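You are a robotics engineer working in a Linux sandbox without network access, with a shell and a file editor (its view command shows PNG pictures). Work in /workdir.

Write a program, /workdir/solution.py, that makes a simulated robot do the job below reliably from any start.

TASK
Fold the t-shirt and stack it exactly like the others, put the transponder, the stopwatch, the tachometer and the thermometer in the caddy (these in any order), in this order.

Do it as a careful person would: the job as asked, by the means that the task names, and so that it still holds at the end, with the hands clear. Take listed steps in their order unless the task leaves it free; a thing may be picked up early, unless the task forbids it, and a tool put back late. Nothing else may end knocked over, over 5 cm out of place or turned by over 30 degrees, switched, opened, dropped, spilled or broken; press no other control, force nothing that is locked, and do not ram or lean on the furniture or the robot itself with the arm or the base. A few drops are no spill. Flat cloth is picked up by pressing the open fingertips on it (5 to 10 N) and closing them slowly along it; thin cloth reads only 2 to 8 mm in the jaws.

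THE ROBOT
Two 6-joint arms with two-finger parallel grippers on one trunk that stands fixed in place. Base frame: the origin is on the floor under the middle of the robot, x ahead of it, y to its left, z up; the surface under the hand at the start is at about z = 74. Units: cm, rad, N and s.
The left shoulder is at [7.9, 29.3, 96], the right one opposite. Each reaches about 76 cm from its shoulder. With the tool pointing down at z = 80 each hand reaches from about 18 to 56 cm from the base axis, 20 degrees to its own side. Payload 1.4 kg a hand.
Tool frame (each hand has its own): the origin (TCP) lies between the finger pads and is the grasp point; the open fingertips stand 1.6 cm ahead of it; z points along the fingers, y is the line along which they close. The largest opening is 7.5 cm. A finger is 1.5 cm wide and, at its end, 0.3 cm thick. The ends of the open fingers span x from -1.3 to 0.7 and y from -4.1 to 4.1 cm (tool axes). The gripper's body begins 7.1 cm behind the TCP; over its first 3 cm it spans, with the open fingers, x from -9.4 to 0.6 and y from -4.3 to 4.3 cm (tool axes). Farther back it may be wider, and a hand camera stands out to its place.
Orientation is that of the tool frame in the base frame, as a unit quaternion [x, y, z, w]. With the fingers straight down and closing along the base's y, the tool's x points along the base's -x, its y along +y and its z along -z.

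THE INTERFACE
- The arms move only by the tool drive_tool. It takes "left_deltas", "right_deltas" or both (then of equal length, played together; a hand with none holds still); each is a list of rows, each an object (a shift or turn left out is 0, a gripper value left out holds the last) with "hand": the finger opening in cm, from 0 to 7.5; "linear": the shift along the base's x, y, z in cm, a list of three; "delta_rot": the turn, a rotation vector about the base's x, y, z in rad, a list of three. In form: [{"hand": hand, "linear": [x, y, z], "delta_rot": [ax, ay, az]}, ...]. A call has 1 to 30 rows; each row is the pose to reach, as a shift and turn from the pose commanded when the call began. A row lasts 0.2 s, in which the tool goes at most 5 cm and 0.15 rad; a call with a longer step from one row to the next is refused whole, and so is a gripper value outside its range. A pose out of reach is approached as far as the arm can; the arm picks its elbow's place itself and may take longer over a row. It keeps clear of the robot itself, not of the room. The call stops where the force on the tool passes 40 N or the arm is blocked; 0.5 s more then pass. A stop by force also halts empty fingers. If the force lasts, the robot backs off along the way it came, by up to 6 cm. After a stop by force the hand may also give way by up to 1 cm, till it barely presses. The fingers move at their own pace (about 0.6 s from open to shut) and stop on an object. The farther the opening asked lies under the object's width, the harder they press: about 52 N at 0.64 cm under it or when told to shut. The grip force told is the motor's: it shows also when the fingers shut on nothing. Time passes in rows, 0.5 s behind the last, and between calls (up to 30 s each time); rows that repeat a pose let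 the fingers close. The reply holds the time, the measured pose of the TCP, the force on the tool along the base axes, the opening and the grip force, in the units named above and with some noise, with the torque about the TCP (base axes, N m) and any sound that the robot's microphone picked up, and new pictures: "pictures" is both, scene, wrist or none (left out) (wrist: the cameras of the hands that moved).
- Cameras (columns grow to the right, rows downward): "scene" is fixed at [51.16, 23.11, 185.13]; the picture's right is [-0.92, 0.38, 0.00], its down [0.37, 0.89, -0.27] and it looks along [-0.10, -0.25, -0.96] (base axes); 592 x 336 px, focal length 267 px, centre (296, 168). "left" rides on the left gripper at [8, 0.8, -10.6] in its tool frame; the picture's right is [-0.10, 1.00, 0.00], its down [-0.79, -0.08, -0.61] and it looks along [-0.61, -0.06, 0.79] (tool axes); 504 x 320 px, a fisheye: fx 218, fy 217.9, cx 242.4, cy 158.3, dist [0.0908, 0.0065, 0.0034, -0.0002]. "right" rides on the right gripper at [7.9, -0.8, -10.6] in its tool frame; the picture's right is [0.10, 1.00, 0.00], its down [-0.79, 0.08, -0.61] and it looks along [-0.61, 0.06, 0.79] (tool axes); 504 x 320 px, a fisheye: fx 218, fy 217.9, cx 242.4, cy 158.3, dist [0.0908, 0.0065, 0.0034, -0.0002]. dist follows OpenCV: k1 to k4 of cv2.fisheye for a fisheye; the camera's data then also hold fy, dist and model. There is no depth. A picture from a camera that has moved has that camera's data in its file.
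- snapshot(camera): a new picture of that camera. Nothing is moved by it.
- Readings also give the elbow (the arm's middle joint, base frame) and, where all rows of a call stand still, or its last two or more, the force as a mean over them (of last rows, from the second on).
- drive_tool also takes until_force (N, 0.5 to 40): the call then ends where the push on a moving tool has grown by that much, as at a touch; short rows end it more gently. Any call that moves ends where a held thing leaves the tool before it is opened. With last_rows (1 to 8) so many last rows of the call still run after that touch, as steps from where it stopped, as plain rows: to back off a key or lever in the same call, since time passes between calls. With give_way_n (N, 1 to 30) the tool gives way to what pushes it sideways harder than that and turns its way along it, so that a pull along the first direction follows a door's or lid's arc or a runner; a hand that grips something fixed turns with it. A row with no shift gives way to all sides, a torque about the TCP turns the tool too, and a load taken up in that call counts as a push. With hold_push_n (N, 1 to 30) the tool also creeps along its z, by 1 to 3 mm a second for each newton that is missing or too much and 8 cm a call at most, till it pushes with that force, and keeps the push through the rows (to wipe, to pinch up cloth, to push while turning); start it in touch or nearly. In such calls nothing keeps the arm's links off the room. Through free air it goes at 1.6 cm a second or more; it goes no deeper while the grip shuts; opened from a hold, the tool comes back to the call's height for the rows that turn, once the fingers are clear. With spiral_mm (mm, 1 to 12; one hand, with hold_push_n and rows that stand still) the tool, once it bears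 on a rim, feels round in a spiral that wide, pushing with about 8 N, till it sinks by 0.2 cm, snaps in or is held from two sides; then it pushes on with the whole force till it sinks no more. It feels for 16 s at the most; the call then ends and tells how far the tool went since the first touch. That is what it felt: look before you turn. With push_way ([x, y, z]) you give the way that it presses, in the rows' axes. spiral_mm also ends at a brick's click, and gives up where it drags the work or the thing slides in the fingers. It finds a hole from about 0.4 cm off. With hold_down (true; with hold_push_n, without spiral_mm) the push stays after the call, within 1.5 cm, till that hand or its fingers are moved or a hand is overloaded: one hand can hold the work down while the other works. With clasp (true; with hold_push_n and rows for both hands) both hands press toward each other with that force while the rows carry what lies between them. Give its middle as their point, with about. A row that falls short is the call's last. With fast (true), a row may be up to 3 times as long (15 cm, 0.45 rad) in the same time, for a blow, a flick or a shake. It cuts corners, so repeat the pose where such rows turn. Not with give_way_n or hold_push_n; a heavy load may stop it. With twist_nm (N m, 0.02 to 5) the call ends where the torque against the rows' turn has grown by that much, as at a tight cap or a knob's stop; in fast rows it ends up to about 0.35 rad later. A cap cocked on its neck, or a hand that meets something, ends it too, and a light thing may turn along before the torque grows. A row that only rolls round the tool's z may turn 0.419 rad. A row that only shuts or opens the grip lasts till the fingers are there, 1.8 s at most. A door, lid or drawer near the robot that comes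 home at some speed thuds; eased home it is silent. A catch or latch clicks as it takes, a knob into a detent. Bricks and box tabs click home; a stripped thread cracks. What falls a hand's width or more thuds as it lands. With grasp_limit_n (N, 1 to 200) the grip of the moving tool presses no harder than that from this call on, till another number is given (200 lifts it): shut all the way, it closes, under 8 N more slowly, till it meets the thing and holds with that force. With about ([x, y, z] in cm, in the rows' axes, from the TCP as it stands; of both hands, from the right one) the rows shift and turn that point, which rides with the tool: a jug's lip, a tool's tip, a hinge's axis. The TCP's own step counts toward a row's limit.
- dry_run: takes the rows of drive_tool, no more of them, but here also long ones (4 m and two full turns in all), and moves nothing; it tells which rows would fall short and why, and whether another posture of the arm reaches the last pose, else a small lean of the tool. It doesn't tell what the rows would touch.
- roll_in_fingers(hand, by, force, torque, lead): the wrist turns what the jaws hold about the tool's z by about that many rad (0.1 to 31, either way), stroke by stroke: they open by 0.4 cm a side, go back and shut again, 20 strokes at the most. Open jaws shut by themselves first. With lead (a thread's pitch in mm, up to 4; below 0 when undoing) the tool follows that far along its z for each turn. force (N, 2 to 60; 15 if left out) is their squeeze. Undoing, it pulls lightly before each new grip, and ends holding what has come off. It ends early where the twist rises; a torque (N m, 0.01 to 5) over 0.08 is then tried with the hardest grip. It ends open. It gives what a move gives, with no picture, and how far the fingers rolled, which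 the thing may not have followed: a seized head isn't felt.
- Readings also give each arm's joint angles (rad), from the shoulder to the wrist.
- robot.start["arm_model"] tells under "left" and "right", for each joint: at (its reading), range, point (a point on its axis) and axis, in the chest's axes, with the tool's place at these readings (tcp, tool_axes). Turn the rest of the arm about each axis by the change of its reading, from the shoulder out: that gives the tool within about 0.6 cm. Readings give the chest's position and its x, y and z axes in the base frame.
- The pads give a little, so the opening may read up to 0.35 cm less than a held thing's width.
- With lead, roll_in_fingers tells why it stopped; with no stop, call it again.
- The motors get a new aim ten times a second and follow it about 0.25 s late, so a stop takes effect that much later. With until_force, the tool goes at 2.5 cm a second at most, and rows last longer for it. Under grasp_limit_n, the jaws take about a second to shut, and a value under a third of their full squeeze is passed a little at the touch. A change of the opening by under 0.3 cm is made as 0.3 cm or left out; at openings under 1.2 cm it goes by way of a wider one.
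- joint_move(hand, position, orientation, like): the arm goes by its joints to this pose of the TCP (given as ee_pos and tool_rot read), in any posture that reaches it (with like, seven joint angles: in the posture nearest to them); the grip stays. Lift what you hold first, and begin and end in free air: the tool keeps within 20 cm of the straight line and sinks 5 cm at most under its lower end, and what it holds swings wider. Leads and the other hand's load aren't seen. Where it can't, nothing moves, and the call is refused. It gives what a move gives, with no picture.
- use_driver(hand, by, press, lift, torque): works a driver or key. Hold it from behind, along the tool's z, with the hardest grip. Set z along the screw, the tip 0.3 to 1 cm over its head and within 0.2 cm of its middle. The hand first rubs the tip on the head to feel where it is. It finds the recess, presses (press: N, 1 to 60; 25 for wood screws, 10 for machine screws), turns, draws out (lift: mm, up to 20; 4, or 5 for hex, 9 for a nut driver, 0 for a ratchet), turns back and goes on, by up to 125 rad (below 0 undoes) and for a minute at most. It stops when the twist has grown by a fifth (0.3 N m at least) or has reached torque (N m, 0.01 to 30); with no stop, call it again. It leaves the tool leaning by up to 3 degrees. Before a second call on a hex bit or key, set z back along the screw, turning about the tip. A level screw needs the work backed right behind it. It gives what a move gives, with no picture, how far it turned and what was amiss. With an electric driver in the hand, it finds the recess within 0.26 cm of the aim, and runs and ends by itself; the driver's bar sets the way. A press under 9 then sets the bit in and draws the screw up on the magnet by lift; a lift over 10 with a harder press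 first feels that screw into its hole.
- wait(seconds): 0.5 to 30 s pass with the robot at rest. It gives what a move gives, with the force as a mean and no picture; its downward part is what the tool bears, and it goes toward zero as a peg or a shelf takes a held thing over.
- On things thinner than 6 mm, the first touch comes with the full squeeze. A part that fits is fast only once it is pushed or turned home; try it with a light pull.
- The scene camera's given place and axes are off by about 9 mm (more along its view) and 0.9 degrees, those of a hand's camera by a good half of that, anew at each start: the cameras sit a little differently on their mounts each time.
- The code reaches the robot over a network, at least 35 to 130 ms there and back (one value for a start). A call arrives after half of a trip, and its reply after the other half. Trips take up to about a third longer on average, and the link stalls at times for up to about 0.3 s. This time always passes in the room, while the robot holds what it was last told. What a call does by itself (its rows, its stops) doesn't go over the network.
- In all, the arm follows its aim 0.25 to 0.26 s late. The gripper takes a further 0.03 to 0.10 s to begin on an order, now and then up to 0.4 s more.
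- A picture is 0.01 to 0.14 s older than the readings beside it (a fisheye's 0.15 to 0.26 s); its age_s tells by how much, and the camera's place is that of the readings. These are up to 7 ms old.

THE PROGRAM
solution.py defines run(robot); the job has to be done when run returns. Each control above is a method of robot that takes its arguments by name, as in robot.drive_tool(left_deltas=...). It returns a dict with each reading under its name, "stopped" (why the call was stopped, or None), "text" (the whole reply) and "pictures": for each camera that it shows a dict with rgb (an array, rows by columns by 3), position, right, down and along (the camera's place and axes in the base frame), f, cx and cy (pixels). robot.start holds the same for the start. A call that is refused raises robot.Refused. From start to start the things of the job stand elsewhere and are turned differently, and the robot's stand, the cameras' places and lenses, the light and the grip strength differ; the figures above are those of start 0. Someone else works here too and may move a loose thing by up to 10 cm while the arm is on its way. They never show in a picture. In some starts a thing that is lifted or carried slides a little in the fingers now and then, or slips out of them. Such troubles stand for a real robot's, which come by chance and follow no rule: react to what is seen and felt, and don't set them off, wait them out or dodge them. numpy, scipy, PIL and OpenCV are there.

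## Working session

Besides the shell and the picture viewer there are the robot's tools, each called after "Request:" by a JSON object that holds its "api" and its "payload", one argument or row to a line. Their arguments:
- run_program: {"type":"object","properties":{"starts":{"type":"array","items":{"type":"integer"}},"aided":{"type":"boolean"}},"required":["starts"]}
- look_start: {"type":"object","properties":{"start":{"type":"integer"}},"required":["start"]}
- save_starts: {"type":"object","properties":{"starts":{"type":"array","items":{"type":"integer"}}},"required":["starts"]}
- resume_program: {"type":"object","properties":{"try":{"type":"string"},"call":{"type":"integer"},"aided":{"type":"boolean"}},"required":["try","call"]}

Start 0 reads:
t: 0.0
left_ee_pos: [26.56, 20.18, 103.35]
left_tool_rot: [0.002, 1.0, -0.003, 0.0]
left_ft_force: [-1.0, 1.0, 0.2]
left_wrist_torque: [-0.01, 0.02, -0.02]
left_finger_gap: 7.5
left_finger_force: 0.0
left_joint angles: [0.372, 0.002, 0.0, 1.609, 1.527, 1.567, 0.37]
left_elbow: [7.89, 29.3, 122.4]
right_ee_pos: [26.83, -5.03, 98.92]
right_tool_rot: [-0.003, 1.0, -0.002, 0.002]
right_ft_force: [0.2, -0.1, 0.1]
right_wrist_torque: [0.01, -0.01, 0.03]
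right_finger_gap: 7.5
right_finger_force: 0.0
right_joint angles: [0.782, 0.321, 0.0, 1.412, 1.407, 1.574, 0.777]
right_elbow: [13.3, -22.7, 121.02]
chest position: [-0.0, 0.01, 95.99]
chest axes: [[1.0, -0.0002, 0.0], [0.0002, 1.0, 0.0], [0.0, 0.0, 1.0]]
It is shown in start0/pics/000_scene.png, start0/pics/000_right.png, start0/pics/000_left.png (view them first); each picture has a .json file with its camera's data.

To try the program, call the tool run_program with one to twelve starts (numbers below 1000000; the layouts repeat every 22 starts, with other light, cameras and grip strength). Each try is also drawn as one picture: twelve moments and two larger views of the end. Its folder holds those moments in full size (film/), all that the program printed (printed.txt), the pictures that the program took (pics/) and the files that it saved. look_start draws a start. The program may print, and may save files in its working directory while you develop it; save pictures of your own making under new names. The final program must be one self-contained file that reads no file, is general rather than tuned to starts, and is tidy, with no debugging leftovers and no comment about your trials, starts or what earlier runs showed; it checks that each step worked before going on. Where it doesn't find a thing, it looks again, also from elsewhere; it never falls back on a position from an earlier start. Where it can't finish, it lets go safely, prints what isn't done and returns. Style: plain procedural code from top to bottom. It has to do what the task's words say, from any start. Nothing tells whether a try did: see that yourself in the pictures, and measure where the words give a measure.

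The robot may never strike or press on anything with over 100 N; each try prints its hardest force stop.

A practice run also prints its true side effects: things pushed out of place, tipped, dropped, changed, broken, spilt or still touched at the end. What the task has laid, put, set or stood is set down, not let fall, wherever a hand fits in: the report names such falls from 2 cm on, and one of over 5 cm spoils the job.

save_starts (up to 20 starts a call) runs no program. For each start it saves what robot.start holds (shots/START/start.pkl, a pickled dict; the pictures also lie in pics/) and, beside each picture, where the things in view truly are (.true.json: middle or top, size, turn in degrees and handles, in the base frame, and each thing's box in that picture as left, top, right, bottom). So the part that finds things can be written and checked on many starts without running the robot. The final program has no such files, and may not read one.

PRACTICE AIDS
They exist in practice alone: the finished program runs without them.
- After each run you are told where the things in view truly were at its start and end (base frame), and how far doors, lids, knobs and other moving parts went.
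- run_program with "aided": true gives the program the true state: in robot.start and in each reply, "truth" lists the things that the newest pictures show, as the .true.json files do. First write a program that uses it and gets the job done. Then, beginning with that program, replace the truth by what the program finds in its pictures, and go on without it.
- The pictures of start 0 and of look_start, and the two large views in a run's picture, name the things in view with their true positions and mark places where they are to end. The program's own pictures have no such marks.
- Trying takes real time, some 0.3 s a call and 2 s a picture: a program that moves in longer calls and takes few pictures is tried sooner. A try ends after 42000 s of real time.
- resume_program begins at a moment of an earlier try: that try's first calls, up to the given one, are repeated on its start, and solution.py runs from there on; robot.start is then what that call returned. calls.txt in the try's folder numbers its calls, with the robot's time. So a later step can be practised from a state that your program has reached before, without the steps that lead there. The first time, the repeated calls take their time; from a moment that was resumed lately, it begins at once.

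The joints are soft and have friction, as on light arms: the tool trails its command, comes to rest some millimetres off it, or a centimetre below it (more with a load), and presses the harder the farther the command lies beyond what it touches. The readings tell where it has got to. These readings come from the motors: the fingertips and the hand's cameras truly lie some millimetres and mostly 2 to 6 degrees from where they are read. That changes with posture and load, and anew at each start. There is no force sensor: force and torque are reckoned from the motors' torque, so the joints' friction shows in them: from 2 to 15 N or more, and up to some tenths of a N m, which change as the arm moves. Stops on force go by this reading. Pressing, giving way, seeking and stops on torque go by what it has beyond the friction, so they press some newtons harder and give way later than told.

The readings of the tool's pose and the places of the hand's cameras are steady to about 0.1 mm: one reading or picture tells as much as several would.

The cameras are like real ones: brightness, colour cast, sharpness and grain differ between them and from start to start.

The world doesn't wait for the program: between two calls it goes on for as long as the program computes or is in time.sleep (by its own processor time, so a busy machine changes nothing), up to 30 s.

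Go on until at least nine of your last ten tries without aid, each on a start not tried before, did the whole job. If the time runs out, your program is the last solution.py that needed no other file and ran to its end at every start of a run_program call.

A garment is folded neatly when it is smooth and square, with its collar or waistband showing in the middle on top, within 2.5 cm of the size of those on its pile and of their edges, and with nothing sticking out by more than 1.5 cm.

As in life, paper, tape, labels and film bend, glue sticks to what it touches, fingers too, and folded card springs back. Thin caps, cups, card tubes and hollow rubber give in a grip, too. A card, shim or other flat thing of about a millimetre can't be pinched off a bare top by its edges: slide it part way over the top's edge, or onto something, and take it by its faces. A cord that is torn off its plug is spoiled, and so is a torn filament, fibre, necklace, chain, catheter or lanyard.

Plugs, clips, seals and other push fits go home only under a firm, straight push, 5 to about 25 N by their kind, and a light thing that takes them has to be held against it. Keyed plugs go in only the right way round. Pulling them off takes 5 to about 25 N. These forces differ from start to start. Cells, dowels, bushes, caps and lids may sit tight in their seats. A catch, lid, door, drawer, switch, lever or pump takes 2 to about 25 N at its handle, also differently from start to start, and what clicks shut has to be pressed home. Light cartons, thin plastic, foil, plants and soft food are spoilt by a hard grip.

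```bash
cd /workdir; ls -laR . | head -50; cat start0/pics/*.json; nproc; free -g; python3 -c "import cv2, scipy, numpy; print(cv2.__version__, scipy.__version__, numpy.__version__)"; pip list 2>/dev/null
```

```text
.:
total 16
drwxr-xr-x  4 agent agent 4096 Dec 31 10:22 .
drwxr-xr-x 22 root  root  4096 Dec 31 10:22 ..
drwxr-xr-x  2 agent agent 4096 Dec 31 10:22 pics
drwxr-xr-x  3 agent agent 4096 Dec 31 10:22 start0

./pics:
total 8
drwxr-xr-x 2 agent agent 4096 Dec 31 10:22 .
drwxr-xr-x 4 agent agent 4096 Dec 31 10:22 ..

./start0:
total 12
drwxr-xr-x 3 agent agent 4096 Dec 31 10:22 .
drwxr-xr-x 4 agent agent 4096 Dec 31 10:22 ..
drwxr-xr-x 2 agent agent 4096 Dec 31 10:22 pics

./start0/pics:
total 716
drwxr-xr-x 2 agent agent   4096 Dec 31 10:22 .
drwxr-xr-x 3 agent agent   4096 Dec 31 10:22 ..
-rw-r--r-- 1 agent agent    272 Jan  1  1970 000_left.json
-rw-r--r-- 1 agent agent 196187 Jan  1  1970 000_left.png
-rw-r--r-- 1 agent agent    271 Jan  1  1970 000_right.json
-rw-r--r-- 1 agent agent 207966 Jan  1  1970 000_right.png
-rw-r--r-- 1 agent agent    194 Jan  1  1970 000_scene.json
-rw-r--r-- 1 agent agent 305942 Jan  1  1970 000_scene.png
{"position": [18.6, 21.05, 113.96], "right": [0.1011, 0.9949, -0.006], "down": [0.7865, -0.0761, 0.6128], "along": [0.6092, -0.0667, -0.7902], "f": 218.0, "cx": 242.4, "cy": 158.3, "fy": 217.9, "dist": [0.0908, 0.0065, 0.0034, -0.0002], "model": "fisheye", "age_s": 0.217}{"position": [18.85, -5.83, 109.54], "right": [-0.1022, 0.9948, -0.0044], "down": [0.785, 0.0834, 0.6138], "along": [0.611, 0.0592, -0.7894], "f": 218.0, "cx": 242.4, "cy": 158.3, "fy": 217.9, "dist": [0.0908, 0.0065, 0.0034, -0.0002], "model": "fisheye", "age_s": 0.225}{"position": [51.16, 23.11, 185.13], "right": [-0.9237, 0.3831, 0.0], "down": [0.369, 0.8897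, -0.269], "along": [-0.1031, -0.2485, -0.9631], "f": 267.1, "cx": 296.0, "cy": 168.0, "age_s": 0.084}2
               total        used        free      shared  buff/cache   available
Mem:               3           0           3           0           0           3
Swap:              0           0           0
4.12.0 1.16.1 2.3.5
```

View /workdir/start0/pics/000_scene.png

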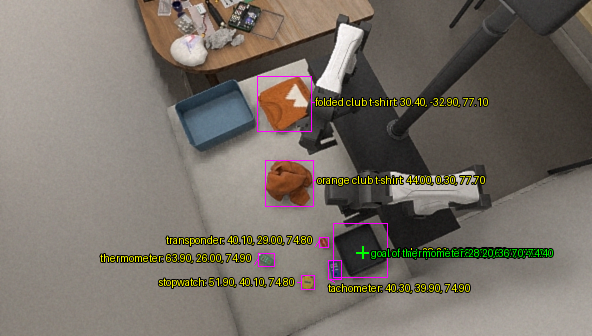

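View /workdir/start0/pics/000_right.png

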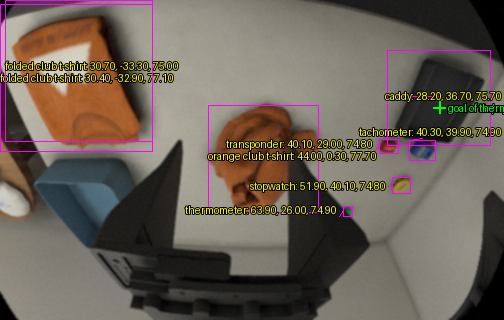

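View /workdir/start0/pics/000_left.png

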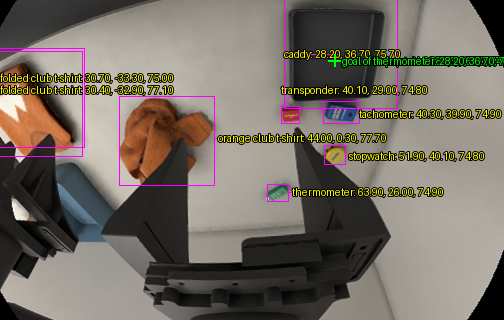

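Request:
{"api": "save_starts", "payload": {
  "starts": [0,1,2,3,4,5,6,7,8,9,10,11,12,13,14,15,16,17,18,19]
}}

```text
shots/0: start.pkl, pics/000_scene.true.json, pics/000_right.true.json, pics/000_left.true.json
shots/1: start.pkl, pics/000_scene.true.json, pics/000_right.true.json, pics/000_left.true.json
shots/2: start.pkl, pics/000_scene.true.json, pics/000_right.true.json, pics/000_left.true.json
shots/3: start.pkl, pics/000_scene.true.json, pics/000_right.true.json, pics/000_left.true.json
shots/4: start.pkl, pics/000_scene.true.json, pics/000_right.true.json, pics/000_left.true.json
shots/5: start.pkl, pics/000_scene.true.json, pics/000_right.true.json, pics/000_left.true.json
shots/6: start.pkl, pics/000_scene.true.json, pics/000_right.true.json, pics/000_left.true.json
shots/7: start.pkl, pics/000_scene.true.json, pics/000_right.true.json, pics/000_left.true.json
shots/8: start.pkl, pics/000_scene.true.json, pics/000_right.true.json, pics/000_left.true.json
shots/9: start.pkl, pics/000_scene.true.json, pics/000_right.true.json, pics/000_left.true.json
shots/10: start.pkl, pics/000_scene.true.json, pics/000_right.true.json, pics/000_left.true.json
shots/11: start.pkl, pics/000_scene.true.json, pics/000_right.true.json, pics/000_left.true.json
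shots/12: start.pkl, pics/000_scene.true.json, pics/000_right.true.json, pics/000_left.true.json
shots/13: start.pkl, pics/000_scene.true.json, pics/000_right.true.json, pics/000_left.true.json
shots/14: start.pkl, pics/000_scene.true.json, pics/000_right.true.json, pics/000_left.true.json
shots/15: start.pkl, pics/000_scene.true.json, pics/000_right.true.json, pics/000_left.true.json
shots/16: start.pkl, pics/000_scene.true.json, pics/000_right.true.json, pics/000_left.true.json
shots/17: start.pkl, pics/000_scene.true.json, pics/000_right.true.json, pics/000_left.true.json
shots/18: start.pkl, pics/000_scene.true.json, pics/000_right.true.json, pics/000_left.true.json
shots/19: start.pkl, pics/000_scene.true.json, pics/000_right.true.json, pics/000_left.true.json
```

Request:
{"api": "save_starts", "payload": {
  "starts": [20,21,22,23,24,25,26,27,28,29,30,31,32,33,34,35,36,37,38,39]
}}

```text
shots/20: start.pkl, pics/000_scene.true.json, pics/000_right.true.json, pics/000_left.true.json
shots/21: start.pkl, pics/000_scene.true.json, pics/000_right.true.json, pics/000_left.true.json
shots/22: start.pkl, pics/000_scene.true.json, pics/000_right.true.json, pics/000_left.true.json
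shots/23: start.pkl, pics/000_scene.true.json, pics/000_right.true.json, pics/000_left.true.json
shots/24: start.pkl, pics/000_scene.true.json, pics/000_right.true.json, pics/000_left.true.json
shots/25: start.pkl, pics/000_scene.true.json, pics/000_right.true.json, pics/000_left.true.json
shots/26: start.pkl, pics/000_scene.true.json, pics/000_right.true.json, pics/000_left.true.json
shots/27: start.pkl, pics/000_scene.true.json, pics/000_right.true.json, pics/000_left.true.json
shots/28: start.pkl, pics/000_scene.true.json, pics/000_right.true.json, pics/000_left.true.json
shots/29: start.pkl, pics/000_scene.true.json, pics/000_right.true.json, pics/000_left.true.json
shots/30: start.pkl, pics/000_scene.true.json, pics/000_right.true.json, pics/000_left.true.json
shots/31: start.pkl, pics/000_scene.true.json, pics/000_right.true.json, pics/000_left.true.json
shots/32: start.pkl, pics/000_scene.true.json, pics/000_right.true.json, pics/000_left.true.json
shots/33: start.pkl, pics/000_scene.true.json, pics/000_right.true.json, pics/000_left.true.json
shots/34: start.pkl, pics/000_scene.true.json, pics/000_right.true.json, pics/000_left.true.json
shots/35: start.pkl, pics/000_scene.true.json, pics/000_right.true.json, pics/000_left.true.json
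shots/36: start.pkl, pics/000_scene.true.json, pics/000_right.true.json, pics/000_left.true.json
shots/37: start.pkl, pics/000_scene.true.json, pics/000_right.true.json, pics/000_left.true.json
shots/38: start.pkl, pics/000_scene.true.json, pics/000_right.true.json, pics/000_left.true.json
shots/39: start.pkl, pics/000_scene.true.json, pics/000_right.true.json, pics/000_left.true.json
```

```bash
cd /workdir; mkdir -p v; cat > mont.py <<'E'
import pickle,cv2,numpy as np,sys
def load(s): return pickle.load(open(f'shots/{s}/start.pkl','rb'))
for name,rng in (('a',range(0,12)),('b',range(12,24))):
    ims=[]
    for s in rng:
        im=load(s)['pictures']['scene']['rgb'][:,:,::-1].copy()
        cv2.putText(im,str(s),(5,25),0,0.8,(0,255,255),2)
        ims.append(im)
    cv2.imwrite(f'v/m_{name}.png',np.vstack([np.hstack(ims[i:i+3]) for i in range(0,12,3)]))
E
python3 mont.py
```

```text
(no output)
```

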